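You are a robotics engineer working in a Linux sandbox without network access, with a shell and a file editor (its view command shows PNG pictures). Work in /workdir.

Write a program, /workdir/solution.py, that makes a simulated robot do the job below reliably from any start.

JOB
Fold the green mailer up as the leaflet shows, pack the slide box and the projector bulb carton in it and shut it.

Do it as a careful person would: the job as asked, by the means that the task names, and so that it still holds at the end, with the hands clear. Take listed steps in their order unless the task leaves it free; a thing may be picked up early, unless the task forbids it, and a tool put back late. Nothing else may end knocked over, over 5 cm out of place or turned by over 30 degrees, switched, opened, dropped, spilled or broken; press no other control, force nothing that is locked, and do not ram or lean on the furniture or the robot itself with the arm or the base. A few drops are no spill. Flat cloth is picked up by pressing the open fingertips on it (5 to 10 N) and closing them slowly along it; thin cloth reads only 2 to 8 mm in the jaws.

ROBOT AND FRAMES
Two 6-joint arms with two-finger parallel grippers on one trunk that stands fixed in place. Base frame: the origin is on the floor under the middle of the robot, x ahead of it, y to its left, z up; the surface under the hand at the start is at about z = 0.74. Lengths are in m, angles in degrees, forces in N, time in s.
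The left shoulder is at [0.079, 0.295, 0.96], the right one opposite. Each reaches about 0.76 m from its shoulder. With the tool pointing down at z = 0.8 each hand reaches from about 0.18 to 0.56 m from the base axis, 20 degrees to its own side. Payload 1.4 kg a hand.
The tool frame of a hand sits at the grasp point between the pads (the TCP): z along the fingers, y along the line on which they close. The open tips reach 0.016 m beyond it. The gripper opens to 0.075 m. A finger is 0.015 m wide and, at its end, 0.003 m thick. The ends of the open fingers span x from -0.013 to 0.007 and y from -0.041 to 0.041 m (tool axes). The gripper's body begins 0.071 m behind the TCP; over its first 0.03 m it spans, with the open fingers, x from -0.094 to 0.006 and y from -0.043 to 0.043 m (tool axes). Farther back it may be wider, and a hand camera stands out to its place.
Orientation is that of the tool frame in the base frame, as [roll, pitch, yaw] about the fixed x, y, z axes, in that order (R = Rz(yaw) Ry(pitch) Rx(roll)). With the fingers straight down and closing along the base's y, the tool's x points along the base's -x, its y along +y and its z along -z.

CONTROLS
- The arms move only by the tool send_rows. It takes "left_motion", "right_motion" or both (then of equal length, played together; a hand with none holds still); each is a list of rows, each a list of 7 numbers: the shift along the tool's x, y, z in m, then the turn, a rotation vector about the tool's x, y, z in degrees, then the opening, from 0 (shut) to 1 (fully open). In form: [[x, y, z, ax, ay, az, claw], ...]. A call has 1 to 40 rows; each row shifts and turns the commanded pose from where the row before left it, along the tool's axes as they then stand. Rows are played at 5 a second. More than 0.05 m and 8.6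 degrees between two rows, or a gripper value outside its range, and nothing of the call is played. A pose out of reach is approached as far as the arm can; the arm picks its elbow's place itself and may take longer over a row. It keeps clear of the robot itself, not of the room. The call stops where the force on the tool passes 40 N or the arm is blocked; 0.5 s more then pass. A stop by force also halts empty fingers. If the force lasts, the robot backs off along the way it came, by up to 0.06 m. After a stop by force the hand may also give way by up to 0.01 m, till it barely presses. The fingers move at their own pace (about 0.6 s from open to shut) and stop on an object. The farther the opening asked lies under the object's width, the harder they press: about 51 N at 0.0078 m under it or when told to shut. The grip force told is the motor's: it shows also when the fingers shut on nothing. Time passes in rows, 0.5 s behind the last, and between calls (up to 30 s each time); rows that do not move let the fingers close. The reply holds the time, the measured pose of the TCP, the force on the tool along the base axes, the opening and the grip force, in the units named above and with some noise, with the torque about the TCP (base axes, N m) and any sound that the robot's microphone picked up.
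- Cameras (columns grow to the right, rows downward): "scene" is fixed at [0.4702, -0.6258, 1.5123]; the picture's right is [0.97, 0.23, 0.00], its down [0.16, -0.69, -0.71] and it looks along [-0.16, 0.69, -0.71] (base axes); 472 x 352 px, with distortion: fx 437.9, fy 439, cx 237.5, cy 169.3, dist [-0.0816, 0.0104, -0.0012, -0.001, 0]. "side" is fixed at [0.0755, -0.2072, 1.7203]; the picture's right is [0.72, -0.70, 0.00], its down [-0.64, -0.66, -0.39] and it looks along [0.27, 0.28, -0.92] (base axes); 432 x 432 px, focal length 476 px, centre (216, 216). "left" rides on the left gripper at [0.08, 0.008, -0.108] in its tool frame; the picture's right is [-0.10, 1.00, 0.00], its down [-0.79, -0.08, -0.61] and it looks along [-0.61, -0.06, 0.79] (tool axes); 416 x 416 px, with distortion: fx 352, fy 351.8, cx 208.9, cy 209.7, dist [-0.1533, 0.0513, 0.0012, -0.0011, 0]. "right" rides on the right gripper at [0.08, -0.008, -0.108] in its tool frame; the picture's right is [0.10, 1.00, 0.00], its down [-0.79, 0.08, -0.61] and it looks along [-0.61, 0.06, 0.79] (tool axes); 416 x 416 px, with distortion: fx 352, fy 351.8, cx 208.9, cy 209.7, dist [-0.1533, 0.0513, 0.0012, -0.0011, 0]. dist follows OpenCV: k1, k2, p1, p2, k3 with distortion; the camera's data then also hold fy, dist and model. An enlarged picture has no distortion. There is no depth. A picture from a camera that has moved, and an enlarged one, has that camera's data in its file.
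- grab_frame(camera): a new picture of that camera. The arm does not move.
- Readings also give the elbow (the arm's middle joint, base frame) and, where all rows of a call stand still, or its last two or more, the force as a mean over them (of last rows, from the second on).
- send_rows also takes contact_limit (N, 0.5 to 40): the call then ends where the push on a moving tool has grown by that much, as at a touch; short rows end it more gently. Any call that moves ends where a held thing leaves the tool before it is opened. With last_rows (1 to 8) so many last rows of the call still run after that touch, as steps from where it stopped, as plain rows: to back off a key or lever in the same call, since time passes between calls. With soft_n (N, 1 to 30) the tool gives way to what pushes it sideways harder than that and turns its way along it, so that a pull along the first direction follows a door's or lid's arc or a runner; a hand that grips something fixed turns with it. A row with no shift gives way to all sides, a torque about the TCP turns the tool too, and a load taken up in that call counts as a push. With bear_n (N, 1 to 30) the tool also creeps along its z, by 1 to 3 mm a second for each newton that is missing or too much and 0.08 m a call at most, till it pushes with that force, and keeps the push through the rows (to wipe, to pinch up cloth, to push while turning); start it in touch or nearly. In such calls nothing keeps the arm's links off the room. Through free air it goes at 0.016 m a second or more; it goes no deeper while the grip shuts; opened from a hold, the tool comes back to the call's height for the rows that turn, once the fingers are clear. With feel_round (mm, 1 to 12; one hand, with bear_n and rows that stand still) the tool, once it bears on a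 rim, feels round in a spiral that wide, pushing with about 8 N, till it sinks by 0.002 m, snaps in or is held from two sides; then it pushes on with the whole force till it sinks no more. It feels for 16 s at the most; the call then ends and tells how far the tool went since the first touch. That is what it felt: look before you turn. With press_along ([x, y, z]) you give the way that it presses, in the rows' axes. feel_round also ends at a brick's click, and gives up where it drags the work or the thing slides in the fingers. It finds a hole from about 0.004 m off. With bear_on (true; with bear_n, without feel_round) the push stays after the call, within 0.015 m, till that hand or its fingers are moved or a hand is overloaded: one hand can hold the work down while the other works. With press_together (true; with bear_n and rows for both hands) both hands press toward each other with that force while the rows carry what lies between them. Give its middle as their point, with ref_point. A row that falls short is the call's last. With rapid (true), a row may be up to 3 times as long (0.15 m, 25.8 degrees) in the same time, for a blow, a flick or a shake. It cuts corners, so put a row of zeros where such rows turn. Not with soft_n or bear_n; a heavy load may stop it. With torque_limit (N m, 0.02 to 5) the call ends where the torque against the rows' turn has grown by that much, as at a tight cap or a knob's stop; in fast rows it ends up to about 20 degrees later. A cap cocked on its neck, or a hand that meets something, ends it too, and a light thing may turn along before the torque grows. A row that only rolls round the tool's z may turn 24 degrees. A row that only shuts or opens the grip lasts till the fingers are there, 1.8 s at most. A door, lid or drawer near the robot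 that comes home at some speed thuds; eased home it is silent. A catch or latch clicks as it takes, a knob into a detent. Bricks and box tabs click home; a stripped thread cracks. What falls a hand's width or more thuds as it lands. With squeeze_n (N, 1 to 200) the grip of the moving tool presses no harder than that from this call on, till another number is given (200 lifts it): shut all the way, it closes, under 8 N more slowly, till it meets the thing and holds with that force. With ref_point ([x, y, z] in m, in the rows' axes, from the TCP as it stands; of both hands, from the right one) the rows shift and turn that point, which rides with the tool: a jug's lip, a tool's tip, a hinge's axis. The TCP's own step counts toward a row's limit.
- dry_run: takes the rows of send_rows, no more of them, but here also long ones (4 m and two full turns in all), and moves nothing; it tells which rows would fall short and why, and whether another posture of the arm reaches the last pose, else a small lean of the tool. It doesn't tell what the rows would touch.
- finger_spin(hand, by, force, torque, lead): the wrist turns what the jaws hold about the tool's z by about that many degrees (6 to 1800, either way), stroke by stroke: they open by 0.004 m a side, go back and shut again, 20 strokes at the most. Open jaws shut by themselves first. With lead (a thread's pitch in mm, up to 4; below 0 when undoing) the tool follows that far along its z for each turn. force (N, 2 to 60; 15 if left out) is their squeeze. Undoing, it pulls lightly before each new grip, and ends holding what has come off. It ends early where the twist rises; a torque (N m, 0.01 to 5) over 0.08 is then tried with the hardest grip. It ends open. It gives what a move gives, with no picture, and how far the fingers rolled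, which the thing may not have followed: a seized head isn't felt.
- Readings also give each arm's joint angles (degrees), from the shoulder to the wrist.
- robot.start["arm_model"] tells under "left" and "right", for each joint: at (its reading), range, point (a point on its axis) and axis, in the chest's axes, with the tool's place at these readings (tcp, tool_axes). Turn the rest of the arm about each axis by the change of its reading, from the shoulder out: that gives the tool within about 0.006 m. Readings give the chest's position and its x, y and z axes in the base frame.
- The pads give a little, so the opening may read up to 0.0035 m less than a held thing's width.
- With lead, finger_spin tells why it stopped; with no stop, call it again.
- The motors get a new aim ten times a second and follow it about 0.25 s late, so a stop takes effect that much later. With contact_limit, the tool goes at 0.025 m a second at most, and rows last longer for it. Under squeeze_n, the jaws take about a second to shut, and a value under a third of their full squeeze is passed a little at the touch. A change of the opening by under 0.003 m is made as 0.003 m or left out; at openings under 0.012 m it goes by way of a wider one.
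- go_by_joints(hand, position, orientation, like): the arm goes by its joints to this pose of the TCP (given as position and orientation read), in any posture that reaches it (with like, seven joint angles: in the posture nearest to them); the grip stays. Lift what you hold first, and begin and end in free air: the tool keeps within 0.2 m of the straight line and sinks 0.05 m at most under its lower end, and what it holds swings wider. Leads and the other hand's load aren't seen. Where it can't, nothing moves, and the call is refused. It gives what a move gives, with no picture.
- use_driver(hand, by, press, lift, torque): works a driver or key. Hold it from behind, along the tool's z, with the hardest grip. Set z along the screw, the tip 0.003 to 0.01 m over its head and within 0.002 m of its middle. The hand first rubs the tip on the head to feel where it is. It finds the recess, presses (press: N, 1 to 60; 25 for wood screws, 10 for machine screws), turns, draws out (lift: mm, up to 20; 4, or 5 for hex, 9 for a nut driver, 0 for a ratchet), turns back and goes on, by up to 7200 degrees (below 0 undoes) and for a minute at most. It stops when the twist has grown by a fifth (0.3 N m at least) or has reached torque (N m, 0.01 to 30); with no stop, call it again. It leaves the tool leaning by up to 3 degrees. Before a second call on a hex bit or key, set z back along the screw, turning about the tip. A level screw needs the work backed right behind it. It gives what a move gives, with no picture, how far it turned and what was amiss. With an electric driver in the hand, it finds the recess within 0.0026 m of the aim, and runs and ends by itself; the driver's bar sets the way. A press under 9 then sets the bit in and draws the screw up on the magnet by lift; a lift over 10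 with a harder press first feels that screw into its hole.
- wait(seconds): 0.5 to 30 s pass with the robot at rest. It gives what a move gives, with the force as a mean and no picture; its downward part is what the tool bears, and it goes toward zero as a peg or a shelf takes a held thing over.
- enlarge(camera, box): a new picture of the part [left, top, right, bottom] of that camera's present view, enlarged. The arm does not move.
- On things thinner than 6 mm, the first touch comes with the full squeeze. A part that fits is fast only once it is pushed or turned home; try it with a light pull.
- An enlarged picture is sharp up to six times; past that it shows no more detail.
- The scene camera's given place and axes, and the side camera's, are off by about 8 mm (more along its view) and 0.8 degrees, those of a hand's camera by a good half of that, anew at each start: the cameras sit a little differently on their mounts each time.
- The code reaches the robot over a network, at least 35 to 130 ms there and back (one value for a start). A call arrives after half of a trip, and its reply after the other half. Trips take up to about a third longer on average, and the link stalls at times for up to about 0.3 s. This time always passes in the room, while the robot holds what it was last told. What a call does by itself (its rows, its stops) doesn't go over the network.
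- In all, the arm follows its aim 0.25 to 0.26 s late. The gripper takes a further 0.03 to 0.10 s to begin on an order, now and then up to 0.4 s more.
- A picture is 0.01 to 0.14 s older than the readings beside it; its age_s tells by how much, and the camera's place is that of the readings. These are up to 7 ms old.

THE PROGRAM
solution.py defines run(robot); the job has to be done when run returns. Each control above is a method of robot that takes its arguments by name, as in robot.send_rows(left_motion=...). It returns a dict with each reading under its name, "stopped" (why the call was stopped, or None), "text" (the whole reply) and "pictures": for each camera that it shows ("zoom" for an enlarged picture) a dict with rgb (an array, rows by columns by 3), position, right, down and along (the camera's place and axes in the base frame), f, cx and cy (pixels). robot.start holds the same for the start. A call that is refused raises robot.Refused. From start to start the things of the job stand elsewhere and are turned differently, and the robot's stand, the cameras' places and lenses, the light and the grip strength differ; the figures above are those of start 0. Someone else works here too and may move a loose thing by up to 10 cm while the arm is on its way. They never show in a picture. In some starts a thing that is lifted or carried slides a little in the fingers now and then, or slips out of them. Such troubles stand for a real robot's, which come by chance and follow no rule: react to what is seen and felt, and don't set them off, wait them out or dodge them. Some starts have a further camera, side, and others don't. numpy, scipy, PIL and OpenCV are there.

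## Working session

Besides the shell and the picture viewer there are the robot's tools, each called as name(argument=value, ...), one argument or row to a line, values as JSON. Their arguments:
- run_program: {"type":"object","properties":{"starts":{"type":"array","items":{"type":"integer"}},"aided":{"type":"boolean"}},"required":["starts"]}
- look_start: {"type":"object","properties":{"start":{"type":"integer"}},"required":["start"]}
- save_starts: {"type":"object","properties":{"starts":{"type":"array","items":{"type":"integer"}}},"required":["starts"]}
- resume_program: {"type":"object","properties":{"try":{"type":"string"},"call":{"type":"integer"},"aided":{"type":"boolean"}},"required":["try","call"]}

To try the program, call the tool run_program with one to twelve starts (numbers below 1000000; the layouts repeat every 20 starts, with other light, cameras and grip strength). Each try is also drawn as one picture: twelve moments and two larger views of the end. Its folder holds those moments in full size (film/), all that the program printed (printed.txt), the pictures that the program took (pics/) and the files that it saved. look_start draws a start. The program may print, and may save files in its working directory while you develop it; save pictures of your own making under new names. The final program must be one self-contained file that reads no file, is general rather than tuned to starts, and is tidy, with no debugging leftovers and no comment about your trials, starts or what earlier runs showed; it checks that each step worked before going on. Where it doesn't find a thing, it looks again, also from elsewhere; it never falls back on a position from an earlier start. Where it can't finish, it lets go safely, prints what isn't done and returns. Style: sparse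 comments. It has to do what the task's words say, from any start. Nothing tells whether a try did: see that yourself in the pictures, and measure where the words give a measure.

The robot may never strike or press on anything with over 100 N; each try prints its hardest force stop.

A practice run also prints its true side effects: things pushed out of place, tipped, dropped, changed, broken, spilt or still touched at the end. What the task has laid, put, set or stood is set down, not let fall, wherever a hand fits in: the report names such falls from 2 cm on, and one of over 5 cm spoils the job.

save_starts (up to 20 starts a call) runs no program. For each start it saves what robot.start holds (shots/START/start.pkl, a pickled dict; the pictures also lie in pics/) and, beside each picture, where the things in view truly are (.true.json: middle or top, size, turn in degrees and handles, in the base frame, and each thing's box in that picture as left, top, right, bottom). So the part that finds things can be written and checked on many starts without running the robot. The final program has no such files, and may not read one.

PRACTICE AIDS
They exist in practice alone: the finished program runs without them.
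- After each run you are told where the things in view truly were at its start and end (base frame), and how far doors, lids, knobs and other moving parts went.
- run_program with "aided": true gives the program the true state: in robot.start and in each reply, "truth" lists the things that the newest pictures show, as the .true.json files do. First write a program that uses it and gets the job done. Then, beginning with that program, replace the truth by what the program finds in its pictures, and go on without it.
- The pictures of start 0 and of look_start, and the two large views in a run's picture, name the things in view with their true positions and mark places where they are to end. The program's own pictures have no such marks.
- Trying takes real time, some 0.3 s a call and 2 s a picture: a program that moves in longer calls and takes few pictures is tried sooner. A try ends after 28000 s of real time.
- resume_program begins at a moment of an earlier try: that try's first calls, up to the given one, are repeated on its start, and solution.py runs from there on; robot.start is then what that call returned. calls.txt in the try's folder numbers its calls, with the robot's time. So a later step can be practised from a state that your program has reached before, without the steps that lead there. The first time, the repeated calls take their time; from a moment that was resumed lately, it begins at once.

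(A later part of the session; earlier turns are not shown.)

```bash
cd /workdir; cat src/base.py src/model.py src/arms.py src/tools.py src/room.py
```

```text
import re
import time
from contextlib import contextmanager, suppress
from copy import copy

import cv2
import numpy as np
from scipy.linalg import block_diag
from scipy.optimize import least_squares
from scipy.spatial.transform import Rotation as Rot

X, Y, Z = np.eye(3)
SIDES = ("left", "right")


def unit(v):
    v = np.asarray(v, float)
    return v / np.sqrt(v @ v)


def rot(axis, deg):
    x, y, z = unit(axis)
    K, a = np.array([[0, -z, y], [z, 0, -x], [-y, x, 0]]), np.radians(deg)
    return np.eye(3) + np.sin(a) * K + (1 - np.cos(a)) * K @ K


def pose(p=(0, 0, 0), R=np.eye(3)):
    T = np.eye(4)
    T[:3, :3], T[:3, 3] = R, p
    return T


def inv(T):
    return pose(-T[:3, :3].T @ T[:3, 3], T[:3, :3].T)


def at(T, p):
    return np.asarray(p, float) @ T[:3, :3].T + T[:3, 3]


def about(point, axis, deg):
    R = rot(axis, deg)
    return pose(point - R @ np.asarray(point, float), R)


def turn_of(R):
    return Rot.from_matrix(R).as_rotvec(degrees=True)


def misfit(A, B):
    D = inv(A) @ B
    return np.r_[D[:3, 3], turn_of(D[:3, :3])]


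def axes(z, y):
    """Tool orientation with the fingers along z, closing as nearly along y as they can."""
    z = unit(z)
    x = unit(np.cross(y, z))
    return np.column_stack([x, np.cross(z, x), z])


def blend(A, B, s, roll=0.0):
    """The pose at the share s of the way from A to B, which includes that roll about z."""
    R = A[:3, :3] @ Rot.from_rotvec(s * turn_of(A[:3, :3].T @ B[:3, :3] @ rot(Z, -roll)), degrees=True).as_matrix()
    return pose(A[:3, 3] + s * (B[:3, 3] - A[:3, 3]), R @ rot(Z, s * roll))


def swing(a, b, axis):
    """The angle about axis that takes a toward b."""
    return np.degrees(np.arctan2(np.cross(a, b) @ axis, a @ b - (a @ axis) * (b @ axis)))


class Kin:
    """One arm's kinematics in the base frame."""

    def __init__(self, model, chest):
        use = [0, 1, 3, 4, 5, 6]
        self.q0 = np.array(model["at"])[use]
        self.lo, self.hi = np.array(model["range"])[use].T
        self.point = p = np.array(model["point"])[use] + chest
        self.axis = a = np.array([unit(model["axis"][i]) for i in use])
        self.tool = pose(np.add(model["tcp"], chest), Rot.from_matrix(np.array(model["tool_axes"]).T).as_matrix())
        self.wrist = p[5] + (p[4] - p[5]) @ a[5] * a[5]

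    def chain(self, q):
        """The tool's pose, and each joint's place and axis."""
        R, t, points, spins = np.eye(3), np.zeros(3), [], []
        for a, p, d in zip(self.axis, self.point, q - self.q0):
            points.append(R @ p + t)
            spins.append(R @ a)
            J = rot(a, d)
            R, t = R @ J, t + R @ (p - J @ p)
        return pose(t, R) @ self.tool, np.array(points), np.array(spins)

    def solve(self, T):
        """Joint angles for the pose T, and the degrees to spare at the tightest joint (below 0: out of reach)."""
        p, a, w = self.point, self.axis, self.wrist
        D = T @ inv(self.tool)
        pan = swing(w - p[0], at(D, w) - p[0], a[0])
        D = about(p[0], a[0], -pan) @ D
        roll = D[:3, :3] @ a[5]
        bend = np.degrees(np.arccos(np.clip(roll @ a[1], -1, 1)) - np.arccos(a[5] @ a[1])) * np.sign(np.cross(a[1], a[5]) @ a[4])
        pitch = swing(rot(a[4], bend) @ a[5], roll, a[1])
        spin = swing(a[4], (rot(a[1], pitch) @ rot(a[4], bend)).T @ D[:3, :3] @ a[4], a[5])
        upper, fore = p[2] - p[1], p[3] - p[2]
        span = at(D, w) - rot(a[1], pitch) @ (w - p[3]) - p[1]
        cosine = (span @ span - upper @ upper - fore @ fore) / (2 * np.linalg.norm(upper) * np.linalg.norm(fore))
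        elbow = np.degrees(np.arccos(np.clip(cosine, -1, 1))) - swing(upper, fore, a[1])
        lift = swing(upper + rot(a[1], elbow) @ fore, span, a[1])
        q = (self.q0 + [pan, lift, elbow, pitch - lift - elbow, bend, spin] + 180) % 360 - 180
        return q, min((q - self.lo).min(), (self.hi - q).min(), 200 * (0.99 - cosine))


def mm(*v):
    return np.array(v, float) / 1000


HALF = 0.0015


def blank():
    """The mailer's panels as name: (parent, hinge point, hinge axis, outline). Its x points to the lid, its y to the left."""
    def both(*half):
        return mm(*half, *[(u, -v) for u, v in half[::-1]])

    panels = {
        "base": (None, None, None, both((-51.7, 83.3), (51.7, 83.3))),
        "front": ("base", mm(-51.7, 0, 0), Y, both((-106.3, 0.1), (-109.2, 7.1), (-116.3, 10), (-116.3, 80), (-51.7, 80))),
        "back": ("base", mm(51.7, 0, 0), -Y, both((51.7, 80), (116.7, 80))),
        "lid": ("back", mm(116.7, 0, 0), -Y, both((116.7, 72), (216.5, 72))),
        "tuck": ("lid", mm(216.5, 0, 0), -Y, both((216.5, 67.5), (254.6, 67.5), (264.6, 64.8), (271.9, 57.5), (274.6, 47.5))),
    }
    ear = [(54.8, 80), (54.8, 123.6), (58.5, 127.2), (98.7, 127.2), (113, 101.7), (113.5, 80)]
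    wing = [(119.5, 72), (122, 84.3), (126.8, 96.5), (134, 106.6), (145.4, 116.7), (161.6, 128), (190, 128), (208.5, 72)]
    for side, s in (("left", 1), ("right", -1)):
        for name, parent, hinge, outline in (
                ("front ear", "front", 80, [(-u, v) for u, v in ear]),
                ("back ear", "back", 80, ear),
                ("wing", "lid", 72, wing),
                ("outer", "base", 83.3, [(-53, 83.3), (-53, 148.3), (53, 148.3), (53, 83.3)]),
                ("top", side + " outer", 148.3, [(-48.8, 148.3), (-48.7, 155.3), (48.7, 155.3), (48.8, 148.3)]),
                ("inner", side + " top", 155.3, [(-48.7, 155.3), (-46, 218.3), (46, 218.3), (48.7, 155.3)])):
            panels[side + " " + name] = (parent, mm(0, s * hinge, 0), s * X, mm(*outline) * [1, s])
    return panels


PANELS = blank()
CREASES = list(PANELS)[1:]


def panel_poses(frame, angle):
    out = {"base": frame}
    for name in CREASES:
        parent, point, axis, _ = PANELS[name]
        out[name] = out[parent] @ about(point, axis, angle[name]) if angle.get(name) else out[parent]
    return out


STIFF = np.array([80.0, 80, 80, 10, 10, 10])
FLEX = np.array([0, 0.01, 0.16, 0.33, 0, 0])
SLACK = np.array([0.13, 0.36, 0.16, 0.2, 0.23, 0.17])
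FULL = 0.075
TIP = mm(0, 0, 16)


class Trouble(Exception):
    pass


class Arm:
    """One arm: turns true poses into commands, and readings into true poses."""

    def __init__(self, side, start):
        self.side = side
        self.kin = Kin(start["arm_model"][side], np.array(start["chest position"]))
        self.offset, self.stand = np.zeros(6), np.eye(4)
        self.update(start)
        self.gap, self.cmd, self.adrift, self.laden = self.opening, self.read, False, False
        self.resync()
        self.trail = [self.aim]

    def resync(self):
        self.push, self.way = np.zeros((2, 6))
        self.aim = self.true()
        self.aim_q = self.solve(self.aim)[0]

    def update(self, reply):
        s = self.side
        self.read = pose(reply[s + "_position"], Rot.from_euler("xyz", reply[s + "_orientation"], degrees=True).as_matrix())
        self.q = self.kin.solve(self.read)[0]
        self.force = np.array(reply.get(s + "_mean force", reply[s + "_contact_force"]))
        self.opening = reply[s + "_finger_gap"]

    def torques(self, q, push):
        """Joint torques from the arm's weight, and from a push: a force and a torque at the TCP."""
        F, p, a = self.kin.chain(q)
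        centres = np.array([p[0], (p[1] + p[2]) / 2, (p[2] + p[3]) / 2, p[4], p[5], at(F, [-0.04, 0, -0.08])])
        weights = 9.81 * np.array([0, 1.2, 1.0, 0.5, 0.4, 0.7])
        moment = np.cumsum((weights[:, None] * centres)[::-1], 0)[::-1] - np.cumsum(weights[::-1])[::-1, None] * p
        return (a * np.cross(moment, -Z)).sum(1), np.cross(a, F[:3, 3] - p) @ push[:3] + a @ push[3:]

    def bent(self, q):
        return q + FLEX * np.subtract(*self.torques(q, self.push))

    def true_q(self):
        return self.bent(self.q) + self.offset

    def true(self):
        return self.stand @ self.kin.chain(self.true_q())[0]

    def solve(self, T):
        return self.kin.solve(inv(self.stand) @ T)

    def raised(self, T, height):
        """T lifted to that height, or as near it as the arm reaches: a list of one pose or none."""
        lifts = np.arange(height - T[2, 3], 0, -0.02)
        return [P for P in (pose(Z * lift) @ T for lift in lifts) if self.solve(P)[1] > 4][:1]

    def long_roll(self, T):
        """The wrist's roll on the way to T, where it is so long that the shortest turn might go the wrong way round."""
        roll = (self.solve(T)[0] - self.aim_q)[5] * (self.kin.axis[5] @ self.kin.tool[:3, 2])
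        return roll if abs(roll) > 130 else 0.0

    def order(self, T, gap, push, tip):
        """The command that takes the tool to the true pose T, where it pushes with that force. At the end of its reach it leans about its tip."""
        for leaned in range(16):
            q, spare = self.solve(T)
            way = np.clip(self.way + (q - self.aim_q) / 0.08, -1, 1)
            weight, load = self.torques(q, push)
            cmd = self.kin.chain(q - self.offset - FLEX * (weight - load) + np.degrees(load / STIFF) + SLACK * way)[0]
            if spare > -3 and self.kin.solve(cmd)[1] > 1.5:
                break
            T = about(at(T, tip), np.cross(T[:3, 2], (at(T, -10 * TIP) - self.kin.point[0]) * [1, 1, 0]), 1) @ T
        else:
            raise Trouble(f"the {self.side} hand cannot reach {T[:3, 3].round(3)} ({q.round()})")
        if leaned: print(f'~{leaned}', end=' ')
        self.trail = self.trail + [T] if push.any() else [T]
        self.aim, self.aim_q, self.way, self.gap, self.push = T, q, way, gap, push
        return cmd, float(np.clip(gap / FULL, 0, 1))

    def relative(self, orders):
        rows = []
        for cmd, claw in orders:
            D, self.cmd = inv(self.cmd) @ cmd, cmd
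            rows.append([*map(float, D[:3, 3]), *map(float, turn_of(D[:3, :3])), claw])
        return rows


class Goal:
    """A tool pose, an opening and a push; what is None stays. The tool's point tip goes there in a line, and bears the push."""

    def __init__(self, T=None, gap=None, push=None, tip=TIP, twist=0.0):
        self.T, self.gap, self.push, self.tip, self.twist = T, gap, push, tip, twist


class Arms:
    def __init__(self, robot):
        self.robot, self.now, self.clicks = robot, robot.start, 0
        self.arm = {s: Arm(s, robot.start) for s in SIDES}

    def __getitem__(self, side):
        return self.arm[side]

    def take(self, reply):
        self.now = reply
        self.clicks += "click" in reply["text"]
        for a in self.arm.values():
            a.update(reply)

    def wait(self, seconds):
        self.take(self.robot.wait(seconds=seconds))

    def go(self, paths, step=0.03, turn=7.5, rest=0, **options):
        """Moves the hands through their lists of goals, in step with each other."""
        paths = {s: p if isinstance(p, list) else [p] for s, p in paths.items()}
        plans = {s: copy(self[s]) for s in paths}
        rows = {s: [] for s in paths}
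        for k in range(max(map(len, paths.values()))):
            legs, n = {}, 1
            for s, path in paths.items():
                a, g = plans[s], path[k] if k < len(path) else Goal()
                T = a.aim if g.T is None else g.T
                A, B, roll = a.aim @ pose(g.tip), T @ pose(g.tip), a.long_roll(T)
                push = a.push if g.push is None else np.r_[g.push, np.cross(B[:3, :3] @ g.tip, g.push) + g.twist * Z]
                legs[s] = (A, B, roll, g.tip, np.r_[a.gap, a.push], np.r_[a.gap if g.gap is None else g.gap, push])
                n = max(n, np.linalg.norm(B[:3, 3] - A[:3, 3]) / step, np.linalg.norm(push - a.push) / 5,
                        50 * np.linalg.norm(turn_of(A[:3, :3].T @ blend(A, B, 0.02, roll)[:3, :3])) / turn)
            for f in np.linspace(0, 1, int(np.ceil(n - 1e-6)) + 1)[1:]:
                for s, (A, B, roll, tip, old, new) in legs.items():
                    mix = old + f * (new - old)
                    rows[s].append(plans[s].order(blend(A, B, f, roll) @ pose(-tip), mix[0], mix[1:], tip))
        for s in paths:
            vars(self[s]).update(vars(plans[s]))
        self.play({s: r + r[-1:] * rest for s, r in rows.items()}, **options)
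        for a in map(self.arm.get, paths):
            if a.adrift and not a.push.any() and at(a.aim, TIP)[2] > 0.785:
                self.wait(0.5)
                print('drift', f3(misfit(a.cmd, a.kin.chain(a.q + SLACK * a.way)[0]) * np.repeat((1000, 1), 3), 1))
                a.cmd, a.adrift = a.kin.chain(a.q + SLACK * a.way)[0], False

    def play(self, orders, **options):
        """Sends the commands. A call that ends because a row falls a little short, or because card slips from the fingers, goes on."""
        while all(orders.values()):
            passed = {s: [self[s].cmd] + [cmd for cmd, _ in o] for s, o in orders.items()}
            rows = {s + "_motion": self[s].relative(o[:40]) for s, o in orders.items()}
            long = any(np.linalg.norm(r[:3]) > 0.049 or np.linalg.norm(r[3:6]) > 8.5 for rs in rows.values() for r in rs)
            self.take(self.robot.send_rows(**rows, **options, **({"rapid": True} if long else {})))
            stopped, done = self.now["stopped"], 40
            shorts = re.findall(r"(left|right) hand out of reach.*?row (\d+).*?short by ([\d.]+) m and ([\d.]+)", self.now["text"])
            if stopped:
                print('STOP', stopped)
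                row = re.search(r"row (\d+)", stopped)
                done, fatal = int(row[1]) if row else 40, "held thing" not in stopped or any(self[s].laden for s in orders)
                for s in orders:
                    self[s].cmd, self[s].adrift = self[s].read, True
            elif shorts:
                print('SHORT', [l[60:] for l in self.now["text"].split("\n") if "short" in l])
                done, fatal = int(shorts[0][1]), any(float(m) > 0.02 or float(deg) > 12 for *_, m, deg in shorts)
                for s in orders:
                    self[s].cmd = passed[s][done]
                for s, _, m, deg in shorts:
                    step = np.linalg.norm(misfit(*passed[s][done - 1:done + 1]).reshape(2, 3), axis=1) @ (500, 1)
                    self[s].cmd, self[s].adrift = blend(self[s].cmd, passed[s][done - 1], min(1, (500 * float(m) + float(deg)) / (step + 1e-6))), True
            if (stopped or shorts) and fatal:
                for s in orders:
                    self[s].resync()
                    self[s].laden = False
                raise Trouble(f"a move ended early: {stopped or 'out of reach'}")
            orders = {s: o[done:] for s, o in orders.items()}



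MIRROR = np.diag([1.0, -1, 1, 1])


def other(side):
    return SIDES[1 - SIDES.index(side)]


def lean(out, near=0.0, closing=Y):
    """A left hand's orientation: from upright its wrist leans to the left by out and toward the robot by near."""
    return axes(-(rot(X, -out) @ rot(Y, -near) @ Z), closing)


def placed(p, R, tip=TIP):
    """The tool pose that has its point tip at p, which is in mm."""
    return pose(mm(*p) - R @ tip, R)


def sided(side, T):
    return T if side == "left" else MIRROR @ T @ MIRROR


def aimed(tilt, bearing=0.0, roll=0.0):
    """A left hand's orientation: the wrist is tilted from upright toward the left, and from there by bearing toward the robot.
    With no roll the fingers close in the plane of the tilt; a roll of 90 has the camera under the hand."""
    return rot(Z, bearing) @ rot(X, -tilt) @ rot(Z, -roll) @ np.diag([-1.0, 1, -1])


TABLE = 0.74
SIZE = {"slide box": mm(100, 54, 19), "bulb carton": mm(85, 40, 19)}
LABEL = {"slide box": mm(87, 41), "bulb carton": mm(76, 31)}
LENGTH = 0.2746
PARK = {"left": pose([0.47, 0.3, TABLE]), "right": pose([0.455, -0.272, TABLE])}


def station(x):
    return pose([x, 0, TABLE + HALF])


def rectangle(T, low, high):
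    return at(T, [(low[0], low[1], 0), (high[0], low[1], 0), (high[0], high[1], 0), (low[0], high[1], 0)])


def footprint(name, T, fingers=0.0):
    half = SIZE[name] / 2 + fingers * Y
    return rectangle(T, -half, half)


def sweep(A, B):
    """The ground that the flat mailer covers on its way from A to B."""
    return [at(blend(A, B, s), np.pad(p[3], ((0, 0), (0, 1)))) for s in np.linspace(0, 1, 12) for p in PANELS.values()]


ELBOW_ROOM = [rectangle(station(0), mm(150, -232), mm(575, 245)), rectangle(station(0), mm(270, -340), mm(392, 340))]


class Ground:
    """How far places on the table are from a set of outlines."""

    CELL, CORNER = 0.004, np.array([0, -0.7])

    def __init__(self, outlines):
        free = np.ones((350, 250), np.uint8)
        for outline in outlines:
            cv2.fillPoly(free, [self.cells(outline)], 0)
        self.room = self.CELL * cv2.distanceTransform(free, cv2.DIST_L2, 5)

    def cells(self, points):
        return np.clip((points[:, :2] - self.CORNER) / self.CELL + 0.5, 0, (249, 349)).astype(np.int32)

    def around(self, outline):
        edge = np.linspace(outline, np.roll(outline, 1, 0), 12).reshape(-1, 3)
        return self.room[tuple(self.cells(edge).T[::-1])].min()


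def grasps(steep=False):
    """Tool poses in an item's frame, the best first."""
    leans = ((0, 0), (12, 0)) if steep else ((12, 0), (0, 0), (25, 0), (-15, 0), (35, 0), (-30, 0), (12, 10), (12, -10), (30, 10), (30, -10), (-30, 10), (-30, -10))
    return [placed((0, 0, 9 + abs(pitch) / 10), rot(Z, yaw) @ rot(Y, -pitch) @ rot(X, roll) @ lean(0)) for pitch, roll in leans for yaw in (0, 180)]


def spots(side):
    """Places to put an item down, the best first."""
    best = PARK[side]
    all_ = [pose([x, y, TABLE], rot(Z, yaw)) for x in np.arange(0.325, 0.5, 0.015) for y in np.arange(-0.28, 0.3, 0.0125) for yaw in (0, 90) if x < 0.48 or yaw]
    return [best] + sorted(all_, key=lambda T: np.linalg.norm(T[:3, 3] - best[:3, 3]))
```

```bash
cd /workdir; cat src/sight.py src/eyes.py
```

```text
def chart():
    """A map of the flat blank that numbers its panels, and points along their edges: panel, place, outward normal, cut or creased."""
    cells, rim = np.full((1000, 1200), 255, np.uint8), []
    for k, (*_, outline) in enumerate(PANELS.values()):
        cv2.fillPoly(cells, [np.round(16 * (2000 * outline + (300, 500))).astype(np.int32)], k, shift=4)
        outward = np.sign(cv2.contourArea(outline.astype(np.float32), True))
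        for a, b in zip(outline, np.roll(outline, -1, 0)):
            n = int(np.linalg.norm(b - a) / 0.005)
            rim += [(k, *(a + (i + 0.5) / n * (b - a)), 0, *np.cross([*unit(b - a), 0], outward * Z)) for i in range(n)]
    rim = np.array(rim)
    return cells, rim[:, 0].astype(int), rim[:, 1:4], rim[:, 4:]


def panel_at(p):
    cell = np.clip(2000 * p[..., :2] + (300.5, 500.5), 0, (1199, 999)).astype(int)
    return CHART[cell[..., 1], cell[..., 0]]


def lineage(name):
    return [name] + lineage(PANELS[name][0]) if name else []


CHART, RIM_PANEL, RIM, RIM_OUT = chart()
CUT = panel_at(RIM + 0.001 * RIM_OUT) == 255
MOVES = np.array([[name in lineage(panel) for name in ["base"] * 6 + CREASES] for panel in PANELS])


def stacked(frame, angle):
    return np.array(list(panel_poses(frame, angle).values()))


def faces(angle, step):
    """Points all over the mailer, in its own frame."""
    p = np.mgrid[-0.12:0.28:step, -0.22:0.22:step, :1].reshape(3, -1).T
    return np.vstack([at(T, p[panel_at(p) == k]) for k, T in enumerate(stacked(np.eye(4), angle))])


def box(xs, ys, zs):
    return [(x, y, z) for x in xs for y in ys for z in zs]


def arm_parts(arm):
    """Sets of points whose hulls cover an arm."""
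    g = 500 * arm.opening
    T, joints = arm.true(), at(arm.stand, arm.kin.chain(arm.true_q())[1])
    hand = [box((-6, 8), (s * g, s * (g + 3)), [16]) + box((-85, 8), (s * g, s * (g + 22)), [-55]) for s in (1, -1)]
    hand += [box((-98, 8), (-g - 45, g + 45), (-55, -90)), box((-80, -10), (-35, 35), (-90, -200))]
    hand += [box((-15, 75), (-12, 12), (-118, -130)), box((70, 106), (-26, 26), (-112, -140))]
    links = np.vstack([np.linspace(a, b, 12) for a, b in zip(joints[:4], joints[1:5])])
    return [at(T, mm(*part)) for part in hand] + [p + 0.036 * np.array(box(*[(-1, 1)] * 3)) for p in links]


def camera_pose(cam):
    return pose(cam["position"], Rot.from_matrix(np.column_stack([cam["right"], cam["down"], cam["along"]])).as_matrix())


def nudge(x):
    return pose(x[:3], Rot.from_rotvec(x[3:6], degrees=True).as_matrix())


def twists(T):
    """The motions of a shift along each axis of T and of a degree's turn about it."""
    a = T[:3, :3].T
    return np.block([[a, 0 * a], [np.radians(np.cross(T[:3, 3], a)), np.radians(a)]])


class View:
    """A picture without distortion, taken from the pose T. What the arms hide counts as unknown."""

    def __init__(self, name, cam, T, hulls):
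        self.name, self.T, self.told = name, T, camera_pose(cam)
        self.f, self.c = np.array([cam["f"], cam.get("fy", cam["f"])]), np.array([cam["cx"], cam["cy"]])
        K = np.array([[self.f[0], 0, self.c[0]], [0, self.f[1], self.c[1]], [0, 0, 1]])
        self.rgb = cv2.undistort(np.float32(cam["rgb"]), K, np.array(cam.get("dist", np.zeros(5)), float))
        free = np.ones(self.rgb.shape[:2], np.uint8)
        for hull in hulls:
            if at(inv(T), hull)[:, 2].min() > 0.012:
                cv2.fillConvexPoly(free, cv2.convexHull(self.project(hull).astype(np.int32)), 0)
        self.free = np.float32(cv2.erode(free, np.ones((9, 9))))
        self.light = cv2.GaussianBlur(self.rgb[..., 1] + 6, (0, 0), 4)
        self.tint = cv2.GaussianBlur(self.rgb @ np.float32([-0.59, 1, -0.41]), (0, 0), 0.7) / self.light / 0.3
        self.green = np.float32(np.clip(3 * self.tint - 1.5, -self.free, 1))

    def paint(self, name):
        """How much each pixel has of an item's colour."""
        if name == "slide box":
            return self.free * np.clip(-self.tint - 0.4, 0, 1)
        return self.free * np.clip(2.5 * cv2.GaussianBlur(self.rgb @ np.float32([-0.85, 0, 1]), (0, 0), 0.7) / self.light - 0.1, 0, 1)

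    def project(self, P):
        local = at(inv(self.T), P)
        return np.where(local[..., 2:] > 0.01, local[..., :2] / np.maximum(local[..., 2:], 0.01) * self.f + self.c, -99)

    def rays(self, uv):
        return np.c_[(uv - self.c) / self.f, np.ones(len(uv))] @ self.T[:3, :3].T

    def read(self, image, uv):
        return cv2.remap(image, np.float32(uv).reshape(len(uv), -1, 2), None, cv2.INTER_LINEAR).reshape(uv.shape[:-1])

    def cast(self, poses, uv):
        """The number of the panel that each pixel would show, or -1."""
        eye = np.einsum("kij,ki->kj", poses[:, :3, :3], self.T[:3, 3] - poses[:, :3, 3])[:, None]
        rays = self.rays(uv) @ poses[:, :3, :3] + 1e-12
        depth = (np.sign(eye[..., 2]) * HALF - eye[..., 2]) / rays[..., 2]
        hit = (panel_at(eye + depth[..., None] * rays) == np.arange(len(poses))[:, None]) & (depth > 0)
        return np.where(hit.any(0), np.where(hit, depth, 9).argmin(0), -1)

    def edges(self, poses, reach):
        """Looks for the ends of the green faces, up to reach from where they should be.
        For each point: how clear its edge is, how far out it lies, how it answers a twist, and its panel."""
        R, eye = poses[RIM_PANEL, :3, :3], self.T[:3, 3]
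        P, out = np.einsum("nij,nj->ni", R, RIM) + poses[RIM_PANEL, :3, 3], np.einsum("nij,nj->ni", R, RIM_OUT)
        P += HALF * R[..., 2] * np.sign(((eye - P) * R[..., 2]).sum(1))[:, None]
        across = np.cross(P - eye, np.cross(R[..., 2], out))
        across *= (np.sign((across * out).sum(1)) / np.linalg.norm(across, axis=1))[:, None]
        uv, normal = self.project(P), across @ self.T[:3, :2]
        normal /= np.linalg.norm(normal, axis=1)[:, None] + 1e-9
        scale = ((self.project(P + 0.001 * across) - uv) * normal).sum(1) / 0.001
        k = np.flatnonzero((self.read(self.free, uv + 2 * normal) > 0.9) & (scale > 0))
        rind = CUT[k] * 2 * HALF * scale[k] * np.sign(((eye - P[k]) * out[k]).sum(1)) * np.abs((R[k, :, 2] * across[k]).sum(1))
        k = k[(self.cast(poses, uv[k] - 2 * normal[k]) == RIM_PANEL[k]) & ((self.cast(poses, uv[k] + 3 * normal[k]) < 0) | (rind > 1.5))]
        if not len(k):
            return np.zeros(0), np.zeros(0), np.zeros((0, 6)), k
        span = np.linspace(-1, 1, 31)
        steps = np.maximum(3, reach * scale[k])[:, None] * span
        half = np.maximum(1.2, steps[:, 16:17])
        inner, outer = (uv[k, None] + (steps + s * half)[..., None] * normal[k, None] for s in (-1, 1))
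        behind, beyond = self.read(self.tint, inner), self.read(self.tint, outer)
        drop = behind - beyond
        liked = drop * (behind > 0.4) * (beyond < 0.55) * self.read(self.free, outer) * (1 - 0.4 * span ** 2)
        n, best = np.arange(len(k)), liked[:, 1:-1].argmax(1) + 1
        a, b, c = (drop[n, best + i] for i in (-1, 0, 1))
        miss = (steps[n, best] + steps[:, 16] * np.clip(0.5 * (a - c) / np.minimum(a - 2 * b + c, -1e-6), -1, 1)) / scale[k]
        return np.clip(4 * liked[n, best] - 0.8, 0, 1), miss, np.c_[across[k], np.cross(P[k], across[k])], RIM_PANEL[k]

    def agreement(self, poses):
        """How well the mailer, laid out so, explains the picture: by its area and by its edges."""
        step = np.clip(0.005 * self.f[0] / np.linalg.norm(poses[0, :3, 3] - self.T[:3, 3]), 5, 9)
        uv = np.mgrid[2:self.rgb.shape[1]:step, 2:self.rgb.shape[0]:step].reshape(2, -1).T
        green = self.read(self.green, uv)
        clear, miss, _, _ = self.edges(poses, 0.004)
        return green[green != 0] @ (self.cast(poses, uv[green != 0]) >= 0) + 2 * (clear * np.exp(-(miss / 0.003) ** 2) - 0.3).sum()


def level(T, shift, yaw):
    return pose(T[:3, 3] + shift, rot(Z, yaw) @ T[:3, :3])


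def scan(probes, T, reach, turn, count=10):
    """The pose near T, on the table, where the probes gather most evidence. A probe is a view, its evidence, and points that ride on T."""
    shifts = np.mgrid[-1:1:(2 * count + 1) * 1j, -1:1:(2 * count + 1) * 1j, :1].reshape(3, -1).T * reach
    yaws = np.linspace(-turn, turn, 2 * count + 1)
    scores = np.array([sum(view.read(image, view.project(at(level(T, 0, yaw), points) + shifts[:, None])).sum(1) for view, image, points in probes) for yaw in yaws])
    yaw, shift = np.unravel_index((scores - 1e-3 * np.abs(yaws)[:, None] - np.linalg.norm(shifts, axis=1)).argmax(), scores.shape)
    return level(T, shifts[shift], yaws[yaw]), scores.max()


def fit(views, frame, angle, spread, play, reaches=(0.012, 0.008, 0.005, 0.003, 0.002)):
    """Fits the mailer's frame and creases, each within its spread, to the edges seen. Each view may move by the play.
    Returns them with the information matrix of all these unknowns, and the share of edges found."""
    sigma = np.r_[spread, np.tile(np.repeat(play, 3), len(views))]
    x, n, cameras = np.zeros(len(sigma)), len(spread), [v.T for v in views]
    now, bent = frame, angle
    for reach in reaches:
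        poses = stacked(now, bent)
        hinges = [(at(T, PANELS[c][1]), np.radians(T[:3, :3] @ PANELS[c][2])) for c, T in zip(CREASES, poses[1:])]
        motions = np.vstack([twists(now)] + [np.r_[np.cross(p, a), a] for p, a in hinges])
        seen = [v.edges(poses, reach) for v in views]
        J = np.hstack([np.vstack([W @ motions.T * MOVES[panel] for _, _, W, panel in seen]), block_diag(*[-s[2] @ twists(v.T).T for s, v in zip(seen, views)])])
        clear, miss = (np.concatenate([s[i] for s in seen]) for i in (0, 1))
        step = np.zeros(len(x))
        for width in (0.8 * reach, 0.5 * reach, 0.3 * reach, 0.3 * reach):
            weight = clear / (1 + ((miss - J @ step) / width) ** 2) ** 2 / (0.001 + 0.1 * reach) ** 2
            information = J.T * weight @ J + np.diag(sigma ** -2.0)
            step = np.linalg.solve(information, J.T * weight @ miss - x / sigma ** 2)
        x += step
        now, bent = frame @ nudge(x), {c: angle[c] + d for c, d in zip(CREASES, x[6:])}
        for v, T, d in zip(views, cameras, x[n:].reshape(-1, 6)):
            v.T = T @ nudge(d)
    return now, bent, information, ((clear > 0.5) & (np.abs(miss) < 0.0015)).sum() / (len(clear) + 10)


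def ring(name, grow):
    """Points round an item's label."""
    corners = rectangle(pose(Z * SIZE[name][2]), -LABEL[name] / 2 - grow, LABEL[name] / 2 + grow)
    return np.linspace(corners, np.roll(corners, 1, 0), 8)[1:-1].reshape(-1, 3)


def label_score(view, name, T):
    """How clearly the view shows the item's label at T, from 0 to 1."""
    paint, seen = view.paint(name), view.read(view.free, view.project(at(T, ring(name, 0))[None])).sum()
    return sum(sign * view.read(paint, view.project(at(T, ring(name, sign * 0.0025))[None])).sum() for sign in (1, -1)) / max(seen, 18)


def match_label(views, name, near):
    if not views:
        return 0, near
    probes = [(v, sign * v.paint(name), ring(name, sign * 0.0025)) for v in views for sign in (1, -1)]
    T = scan(probes, scan(probes, near, 0.03, 90)[0], 0.005, 8, 7)[0]
    return max(label_score(v, name, T) for v in views), T


def candidates(views, name):
    """Poses on the table where the item's colour shows, the likeliest first."""
    top = np.mgrid[0.15:0.8:0.005, -0.6:0.6:0.005, :1].transpose(1, 2, 3, 0)[:, :, 0] + Z * (TABLE + SIZE[name][2])
    amount, seen = np.zeros((2, *top.shape[:2]), np.float32)
    for v in views:
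        amount += v.read(v.paint(name), v.project(top))
        seen += v.read(v.free, v.project(top))
    amount = cv2.GaussianBlur(amount / (seen + 1), (0, 0), 6)
    peaks = sorted(np.argwhere((amount == cv2.dilate(amount, np.ones((9, 9)))) & (amount > 0.015)), key=lambda k: -amount[tuple(k)])
    matches = [match_label(views, name, pose([*top[tuple(k)][:2], TABLE])) for k in peaks[:8]]
    return [T for score, T in sorted(matches, key=lambda m: -m[0]) if score > 0.06]


def track(views, frame, angle, doubt, locked):
    """Follows the mailer from its last frame and angles. The creases in doubt are searched over their ranges.
    Returns the frame, the angles, how uncertain these are, and the share of edges found."""
    cameras, angle = [v.T for v in views], {**angle, **locked}
    spread = np.r_[0.01, 0.01, 0.001, 1, 1, 4, [12 if c in doubt else 4 if angle[c] and c not in locked else 1e-6 for c in CREASES]]
    for reaches in ((0.016, 0.012, 0.008, 0.005), (0.008, 0.005, 0.003, 0.002)):
        for c, (low, high) in doubt.items():
            options = np.arange(low, high + 1, 4.0)
            angle[c] = max(options, key=lambda a: sum(v.agreement(stacked(frame, {**angle, c: a})) for v in views) - 0.05 * abs(a - angle[c]))
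        for v, T in zip(views, cameras):
            v.T = T
        frame, angle, information, share = fit(views, frame, angle, spread, (0.001, 0.12), reaches)
    return frame, angle, np.sqrt(np.diag(np.linalg.inv(information)))[:len(spread)], share


RIGID = np.full(6 + len(CREASES), 1e-6)


class Eyes:
    """The cameras, and where they truly are."""

    def __init__(self, robot, arms):
        self.robot, self.arms, self.lens = robot, arms, robot.start["pictures"]
        self.fixed = [name for name in self.lens if name not in SIDES]
        self.slip = {name: np.eye(4) for name in self.lens}
        self.mount = {s: inv(arms[s].read) @ camera_pose(self.lens[s]) for s in SIDES}

    def place(self, name, told, q):
        if name in SIDES:
            a = self.arms[name]
            told = a.stand @ a.kin.chain(q + a.offset)[0] @ self.mount[name]
        return told @ self.slip[name]

    def view(self, name, cam):
        told = camera_pose(cam)
        q = self.arms[name].bent(self.arms[name].kin.solve(told @ inv(self.mount[name]))[0]) if name in SIDES else None
        view = View(name, cam, self.place(name, told, q), [part for s in SIDES for part in arm_parts(self.arms[s])])
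        view.q = q
        return view

    def grab(self, name):
        return self.view(name, self.robot.grab_frame(camera=name)["pictures"][name])

    def sees(self, name, points):
        """The share of these points that a picture would show."""
        T = self.arms[name].read @ self.mount[name] if name in SIDES else camera_pose(self.lens[name])
        view = self.view(name, dict(self.lens[name], position=T[:3, 3], right=T[:3, 0], down=T[:3, 1], along=T[:3, 2]))
        return view.read(view.free, view.project(points[None])).mean()

    def look(self, points, least=0.2, margin=12):
        """Pictures of these points from all cameras that show enough of them."""
        return [self.grab(name) if name in SIDES else self.zoom(name, points, margin) for name in self.lens if self.sees(name, points) > least]

    def zoom(self, name, points, margin=12):
        """A picture from a fixed camera, enlarged round these points."""
        whole = self.view(name, self.lens[name])
        uv, size = whole.project(points), whole.free.shape[::-1]
        low, high = np.clip(uv.min(0) - margin, 0, size), np.clip(uv.max(0) + margin, 0, size)
        if (high - low).min() < 24:
            return self.grab(name)
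        return self.view(name, self.robot.enlarge(camera=name, box=[int(x) for x in (*low, *high)])["pictures"]["zoom"])

    def align(self, view, frame, reach):
        """Moves a view till it shows the flat blank at that frame. Tells whether it is found."""
        flat = dict.fromkeys(CREASES, 0.0)
        view.T = frame @ inv(scan([(view, view.green, faces(flat, 0.016))], frame, reach, 200 * reach, 8)[0]) @ view.T
        fit([view], frame, flat, RIGID, (0.02, 3), (0.03, 0.02, 0.012))
        *_, information, share = fit([view], frame, flat, RIGID, (0.02, 3))
        view.blur, view.frame = np.linalg.inv(information[-6:, -6:]), frame
        return share > 0.55

    def calibrate(self, views, frame):
        """Finds the joints' offsets, the cameras' slips and the blank's frame that agree best with these aligned views.
        Returns the frame and each view's misfit, in standard deviations."""
        camera = np.array([0.006, 0.006, 0.012, 0.6, 0.6, 0.6])
        sigma = np.r_[0.1, 0.1, 20, np.tile([2.5] * 6 + [0.003, 0.003, 0.003, 0.5, 1, 0.1], 2), np.ravel([camera * (0.6 if n in SIDES else 1) for n in self.lens])]

        def adopt(x):
            for a, (offset, stand) in zip(map(self.arms.__getitem__, SIDES), x[3:27].reshape(2, 2, 6)):
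                a.offset, a.stand = offset, pose(a.kin.point[0]) @ nudge(stand) @ pose(-a.kin.point[0])
            self.slip = dict(zip(self.lens, map(nudge, x[27:].reshape(-1, 6))))
            return level(frame, [x[0], x[1], 0], x[2])

        def weight(v):
            blur = v.blur + np.diag(np.repeat((2e-4, 0.03), 3) ** 2)
            if v.name in SIDES:
                J = np.array([misfit(*(self.place(v.name, None, v.q + d) for d in (0, step))) for step in np.diag(np.repeat((0.08, 0.12), 3))])
                blur += J.T @ J
            return np.linalg.inv(np.linalg.cholesky(blur))

        def residuals(x):
            F = adopt(x * sigma)
            return np.r_[np.ravel([w @ misfit(F @ inv(v.frame) @ v.T, self.place(v.name, v.told, v.q)) for v, w in zip(views, weights)]), x]

        weights = [weight(v) for v in views]
        x = least_squares(residuals, np.zeros(len(sigma)), method="lm", ftol=1e-3).x
        best = least_squares(residuals, x, loss="soft_l1", f_scale=2, ftol=1e-3)
        return adopt(best.x * sigma), np.sqrt((best.fun[:6 * len(views)].reshape(-1, 6) ** 2).mean(1))
```

```bash
cd /workdir; cat src/devkit.py exp.py; cat fake.py; cat sv.py
```

```text
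import pickle, glob, os, builtins


def print(*a, **k):
    with open('log.txt', 'a') as f:
        builtins.print(*a, **k, file=f)


class Counted:
    def __init__(self, robot, n=0):
        self.robot, self.n, self.start, self.Refused, self.time = robot, n, robot.start, robot.Refused, robot.start['time']
        self.truth = {t['name']: t for t in robot.start.get('truth', [])}

    def __getattr__(self, name):
        def call(**k):
            self.n += 1
            r = getattr(self.robot, name)(**k)
            self.time = r.get('time', self.time)
            if name in ('grab_frame', 'enlarge'):
                self.truth.update({t['name']: t for t in r.get('truth', [])})
            else:
                self.truth = {}
            return r
        return call


_init = View.__init__
def _keep(self, *a):
    _init(self, *a)
    self.args = a
View.__init__ = _keep


def nick(n):
    return "".join(w[0].upper() if w in ("left", "right") else w[:2] for w in n.split())


def f3(v, k=1000):
    return "[" + " ".join(f"{x*k:.0f}" for x in v) + "]"


def true_frame():
    t = RB.truth.get("green mailer")
    return t and pose([*t["centre"][:2], 0.7415], rot(Z, (t["yaw"] + 180) % 180 - 90))


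def true_angles():
    return {t["name"][13:].replace(" wall top", " top").replace(" wall", "").replace("lid wing", "wing").replace(" flap", "").replace("lid tuck", "tuck"): t["now"]
            for t in RB.truth.values() if "now" in t and t["name"].startswith("green mailer ")}


def true_item(name):
    return next((pose([*t["centre"][:2], t["centre"][2] - .0095], rot(Z, t["yaw"])) for n, t in RB.truth.items() if n.endswith(name) and 'goal' not in n), None)


def gauge():
    return JOB.__dict__.get('gauge', np.eye(4))


def log(tag, s=None):
    if s is None:
        return print(tag)
    a, Mi = JOB.arms[s], inv(JOB.frame)
    print(tag, s[0], f3(at(Mi @ a.aim, TIP)), 'e', f3(at(Mi @ a.true(), TIP) - at(Mi @ a.aim, TIP)), f'g{a.opening*1000:.1f}', f3(a.force, 1) if np.linalg.norm(a.force) > 22 else '')


def log_shot(s, on=True):
    if on:
        v = JOB.eyes.grab(s)
        cv2.imwrite(f'shot_{RB.n:03d}.png', np.uint8(v.rgb[:, :, ::-1].clip(0, 255)))


def log_see(views, before, doubt, share):
    import sys
    F, A, B = true_frame(), true_angles(), JOB.angle
    last = JOB.__dict__.setdefault('shown', dict.fromkeys(CREASES, 0.0))
    s = ' '.join(f"{nick(c)}={B[c]:.0f}" + (f"/{A[c]:.0f}" if c in A and abs(A[c] - B[c]) > 2.5 else '' if c in A else '?')
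                 for c in CREASES if c in doubt or abs(A.get(c, B[c]) - last[c]) > 2.5 or abs(A.get(c, B[c]) - B[c]) > 7)
    last.update({c: A.get(c, B[c]) for c in CREASES if c in doubt or abs(A.get(c, B[c]) - last[c]) > 2.5})
    e = '' if F is None else misfit(gauge() @ F, JOB.frame)[[0, 1, 5]] * (1000, 1000, 1)
    f = sys._getframe(2)
    print(f' @{RB.n} {f.f_code.co_name}', f3(JOB.frame[:2, 3]), f'{swing(X, JOB.frame[:3, 0], Z):.0f}', ('E' + f3(e, 1)) if len(e) and np.abs(e).max() > 1.5 else '', f's{share:.1f}' if share < .55 else '', s)
    pickle.dump(([v.args for v in views], before, doubt, JOB.frame, B, RB.truth, gauge()), open(f'see_{RB.n:03d}.pkl', 'wb'))


def log_item(views, name, near, T, score):
    G = true_item(name)
    e = None if G is None or T is None else misfit(gauge() @ G, T)
    print(f' @{RB.n} item', name[:5], f'{score:.2f}', None if T is None else f3(T[:3, 3]), '' if e is None else f3([*e[:3] * 1000, (e[5] + 90) % 180 - 90], 1))
    pickle.dump(([v.args for v in views], name, near, T, RB.truth, gauge()), open(f'item_{RB.n:03d}_{name[:2]}.pkl', 'wb'))


def log_survey(views, chi):
    F = true_frame()
    if F is not None:
        JOB.gauge = JOB.frame @ inv(F)
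    print('survey', [sum(v.name == s for v in views) for s in SIDES], len(views), f'chi {np.median(chi):.2f} {chi.max():.2f}', '' if F is None else f3(misfit(F, JOB.frame)[[0, 1, 5]] * (1000, 1000, 1), 1),
          *[f3(JOB.arms[s].offset, 1) for s in SIDES])


def peek(p=(0, 0, 40), h=.2):
    for n in JOB.eyes.fixed:
        JOB.eyes.zoom(n, at(JOB.frame, mm(*p) + h * np.array(box((-1, 1), (-1, 1), (0,)))))


def save(name):
    arms = JOB.arms
    arms.wait(0.5)
    pickle.dump((RB.n, RB.time, name, {k: v for k, v in JOB.eyes.__dict__.items() if k not in ('robot', 'arms')}, {k: v for k, v in JOB.__dict__.items() if k not in ('arms', 'robot', 'eyes')},
                 {s: {k: v for k, v in arms[s].__dict__.items() if k != 'kin'} for s in SIDES}, MODEL), open(f'cp_{name}.pkl', 'wb'))
    print(f'== {name} {RB.n} t={RB.time:.0f}')


def begin(robot, cls):
    """Returns the name of the last stage that is done."""
    global RB, JOB, MODEL
    done = None
    if robot.start['time'] > 0:
        cks = [pickle.load(open(f, 'rb')) for f in sorted(glob.glob('/workdir/runs/*/cp_*.pkl'), reverse=True)[:900]]
        best = min(cks, key=lambda ck: abs(ck[1] - robot.start['time']) / 10 + 300 * sum(np.abs(ck[5][s]['read'][:3, 3] - robot.start[s + '_position']).max() for s in SIDES))
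        print('resuming', best[2], best[0], round(best[1] - robot.start['time'], 2))
        n, _, done, eyes, job, arms, MODEL = best
        robot.start['arm_model'], robot.start['pictures'] = MODEL, eyes['lens']
        RB = Counted(robot, n)
        JOB = cls(RB)
        JOB.__dict__.update(job)
        JOB.eyes.__dict__.update(eyes)
        for s in SIDES:
            JOB.arms[s].__dict__.update(arms[s])
    else:
        RB, MODEL = Counted(robot), robot.start['arm_model']
        JOB = cls(RB)
    return done


def run(robot):
    done = begin(robot, Job)
    stages = Job.STAGES[Job.STAGES.index(done) + 1:] if done else Job.STAGES
    try:
        for name in stages[:stages.index(LAST) + 1] if LAST in stages else stages:
            getattr(JOB, name)()
            save(name)
    except Trouble as e:
        print("TROUBLE", e)
        peek()
        for s in SIDES:
            log('end', s)

from lib import *
import lib, clr, builtins
G=lib.__dict__
G['f3']=lambda *a:''
for n in ('log','log_see','log_shot','log_item','log_survey','peek'): G[n]=lambda *a,**k:None
exec(open('src/job.py').read(),G)
REC=[]; STAGE=['']
class FR:
    def __init__(s): s.start=pickle.load(open('shots/18/start.pkl','rb'))
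def play(self,orders,**o):
    for s,r in orders.items():
        a=self[s]; a.cmd=a.read=r[-1][0]; a.q=a.kin.solve(a.read)[0]; a.opening=max(a.gap,JOB.width if a.gap==0 and o.get('squeeze_n') else 0)
    if STAGE[0].startswith('seat') and o.get('rest',1): pass
_order=lib.Arm.order
def order(self,T,gap,push,tip):
    r=_order(self,T,gap,push,tip); REC.append((STAGE[0],self.side,self.aim,max(gap,self.opening if gap==0 else 0),JOB.frame,dict(JOB.angle),self.solve(self.aim)[1],np.linalg.norm(turn_of(self.aim[:3,:3].T@T[:3,:3])))); return r
lib.Arm.order=order; lib.Arm.true=lambda s:s.__dict__.get('aim') if 'aim' in s.__dict__ else s.kin.chain(s.q)[0]
lib.Arms.play=play; lib.Arms.wait=lambda s,t:None; G['print']=lambda *a,**k:None
AFTER={'pry_back':{'back':18},'raise_back':{'back':54},'over_back':{'back':80},'pry_front':{'front':22},'fold_front':{'front':85}}
class FJ(lib.Job):
    width=0; off=np.eye(4)
    def see(self,doubt={},*a,**k):
        for c in doubt:
            if STAGE[0]=='raise_back':
                self.angle[c]=0 if c!='back' else 8 if doubt[c][1]==50 else 54 if self.frame[0,3]>.29 else 30; continue
            self.angle[c]=144 if doubt[c][0]>=100 else AFTER.get(STAGE[0],{}).get(c,{'back':80 if 'ears' in STAGE[0] else 89,'front':80,'tuck':57,'lid':0 if doubt[c][1]<30 else 90}.get(c,97 if ('ear' in c or 'wing' in c) else self.angle[c]))
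    def drag(self,t):
        self.slide(t@pose(1e-3*X)); self.frame=t@self.off
    def seat(self,side):
        lib.Job.seat(self,side); self.arms.clicks+=1
    def find(self,n): self.width=SIZE[n][1]
    def spot_item(self,*a): return True
def dry(home=.305,off=np.eye(4),first='raise_back',last=None):
    global JOB
    REC.clear(); STAGE[0]=''; JOB=FJ(FR()); JOB.off=off; JOB.frame=station(home+.02)@off; JOB.item={n:PARK[s] for n,s in zip(SIZE,SIDES)}
    JOB.retire(*SIDES); G['log']=lambda t,*a:builtins.print(t) if 'RETRY' in t else 0; S=lib.Job.STAGES; JOB.drag(station(home))
    for n in S[S.index(first):S.index(last)+1 if last else None]:
        STAGE[0]=n; JOB.width=0
        try: getattr(JOB,n)()
        except Trouble as e: builtins.print(n,'TROUBLE',e)
    return list(REC)
if __name__=='__main__':
    H=np.full((140,240),.2); who=np.full(H.shape,-1); S=lib.Job.STAGES
    for home in (.27,.305):
        R=dry(home); print(len(R))
        for n in S:
            r=[x for x in R if x[0]==n]
            if not r: continue
            pl=[];
            for x in r:
                P=np.vstack(list(clr.body(x[1],x[2],x[3])[0].values()))
                d=np.maximum(np.array([-1,-1,.80])-P[:,:3],P[:,:3]-[.16,1,.89]); pl.append((np.linalg.norm(np.maximum(d,0),axis=1)-P[:,3]).min())
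                if n=='pack': continue
                for p in P[P[:,2]-P[:,3]<.82]:
                    k=int(p[3]/.005+.5); i,j=int((.75-p[0])/.005),int((.6-p[1])/.005); dd=p[3]**2-.005**2*(np.mgrid[-k:k+1,-k:k+1]**2).sum(0); h=np.where(dd>-1e-5,p[2]-np.sqrt(np.abs(dd))-.74,1); sl=np.s_[i-k:i+k+1,j-k:j+k+1]
                    who[sl]=np.where(h<H[sl],S.index(n),who[sl]); H[sl]=np.minimum(H[sl],h)
            if min(x[6] for x in r)<8 or min(pl)<.02: print(home,n,len(r),'spare %.0f lean %.0f plate %.0f'%(min(x[6] for x in r),max(x[7] for x in r),1000*min(pl)))
    im=np.full(H.shape+(3,),255,np.uint8)
    for h,c in ((.06,(220,220,220)),(.042,(150,220,220)),(.031,(80,160,255)),(.022,(90,90,240))): im[H<h]=c
    im=cv2.resize(im,None,fx=6,fy=6,interpolation=0); px=lambda P:(np.c_[(.6-P[:,1]),(.75-P[:,0])]*1200).astype(np.int32)
    for v in np.arange(-.5,.6,.1): cv2.line(im,*map(tuple,px(np.array([[.05,v],[.75,v]])).tolist()),(120,120,120),1); cv2.putText(im,f'{v:.1f}',tuple(px(np.array([[.63,v]]))[0].tolist()),0,.5,0)
    for v in np.arange(.1,.75,.1): cv2.line(im,*map(tuple,px(np.array([[v,-.6],[v,.6]])).tolist()),(120,120,120),1); cv2.putText(im,f'{v:.1f}',tuple(px(np.array([[v,.43]]))[0].tolist()),0,.5,0)
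    for i in range(2,140,5):
        for j in range(2,240,5):
            if H[i,j]<.042: cv2.putText(im,str(who[i,j]),(j*6-6,i*6+6),0,.4,0)
    for s,n in zip(SIDES,SIZE): cv2.polylines(im,[px(footprint(n,PARK[s]))],True,(255,0,0),2)
    for k in range(20):
        for n,t in truth_of(k).items():
            if 'size' in t and 'centre' in t and not n.startswith('green') and 'goal' not in n and max(t['size'])<.6:
                h=np.array(t['size'])/2; c=(200,0,200) if 'leaflet' in n else (0,160,0) if any(n.endswith(i) for i in SIZE) else (0,0,0)
                if n.startswith('green') or (c==(0,160,0) and 1): continue
                cv2.polylines(im,[px(rectangle(pose(t['centre'],rot(Z,t.get('yaw',0))),-h,h))],True,c,1)
    cv2.imwrite('v/a.png',im[0:700,200:1250]); print(list(enumerate(S)))
from lib import *
# sv.py [-p] see pkl ... : the views of these looks, with the estimate drawn in
ims=[]; plain='-p' in sys.argv
for f in [a for a in sys.argv[1:] if a.endswith('pkl')]:
    A,before,doubt,frame,angle,truth,G=pickle.load(open(f,'rb'))
    for a in A:
        v=View(*a); only=[x for x in sys.argv[1:] if x in('left','right','scene','side')]
        if only and v.name not in only: continue
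        im=cv2.resize(v.rgb[:,:,::-1].clip(0,255).astype(np.uint8),None,fx=2,fy=2) if plain else overlay(v,frame,angle)
        cv2.putText(im,f[-7:-4]+v.name,(5,30),0,1,(0,255,255),2); ims.append(im)
mont(ims,'v/a.png',min(4,len(ims)) if len(ims)>4 else min(len(ims),2) if len(ims)==4 else len(ims),380 if len(ims)>4 else 500)
```

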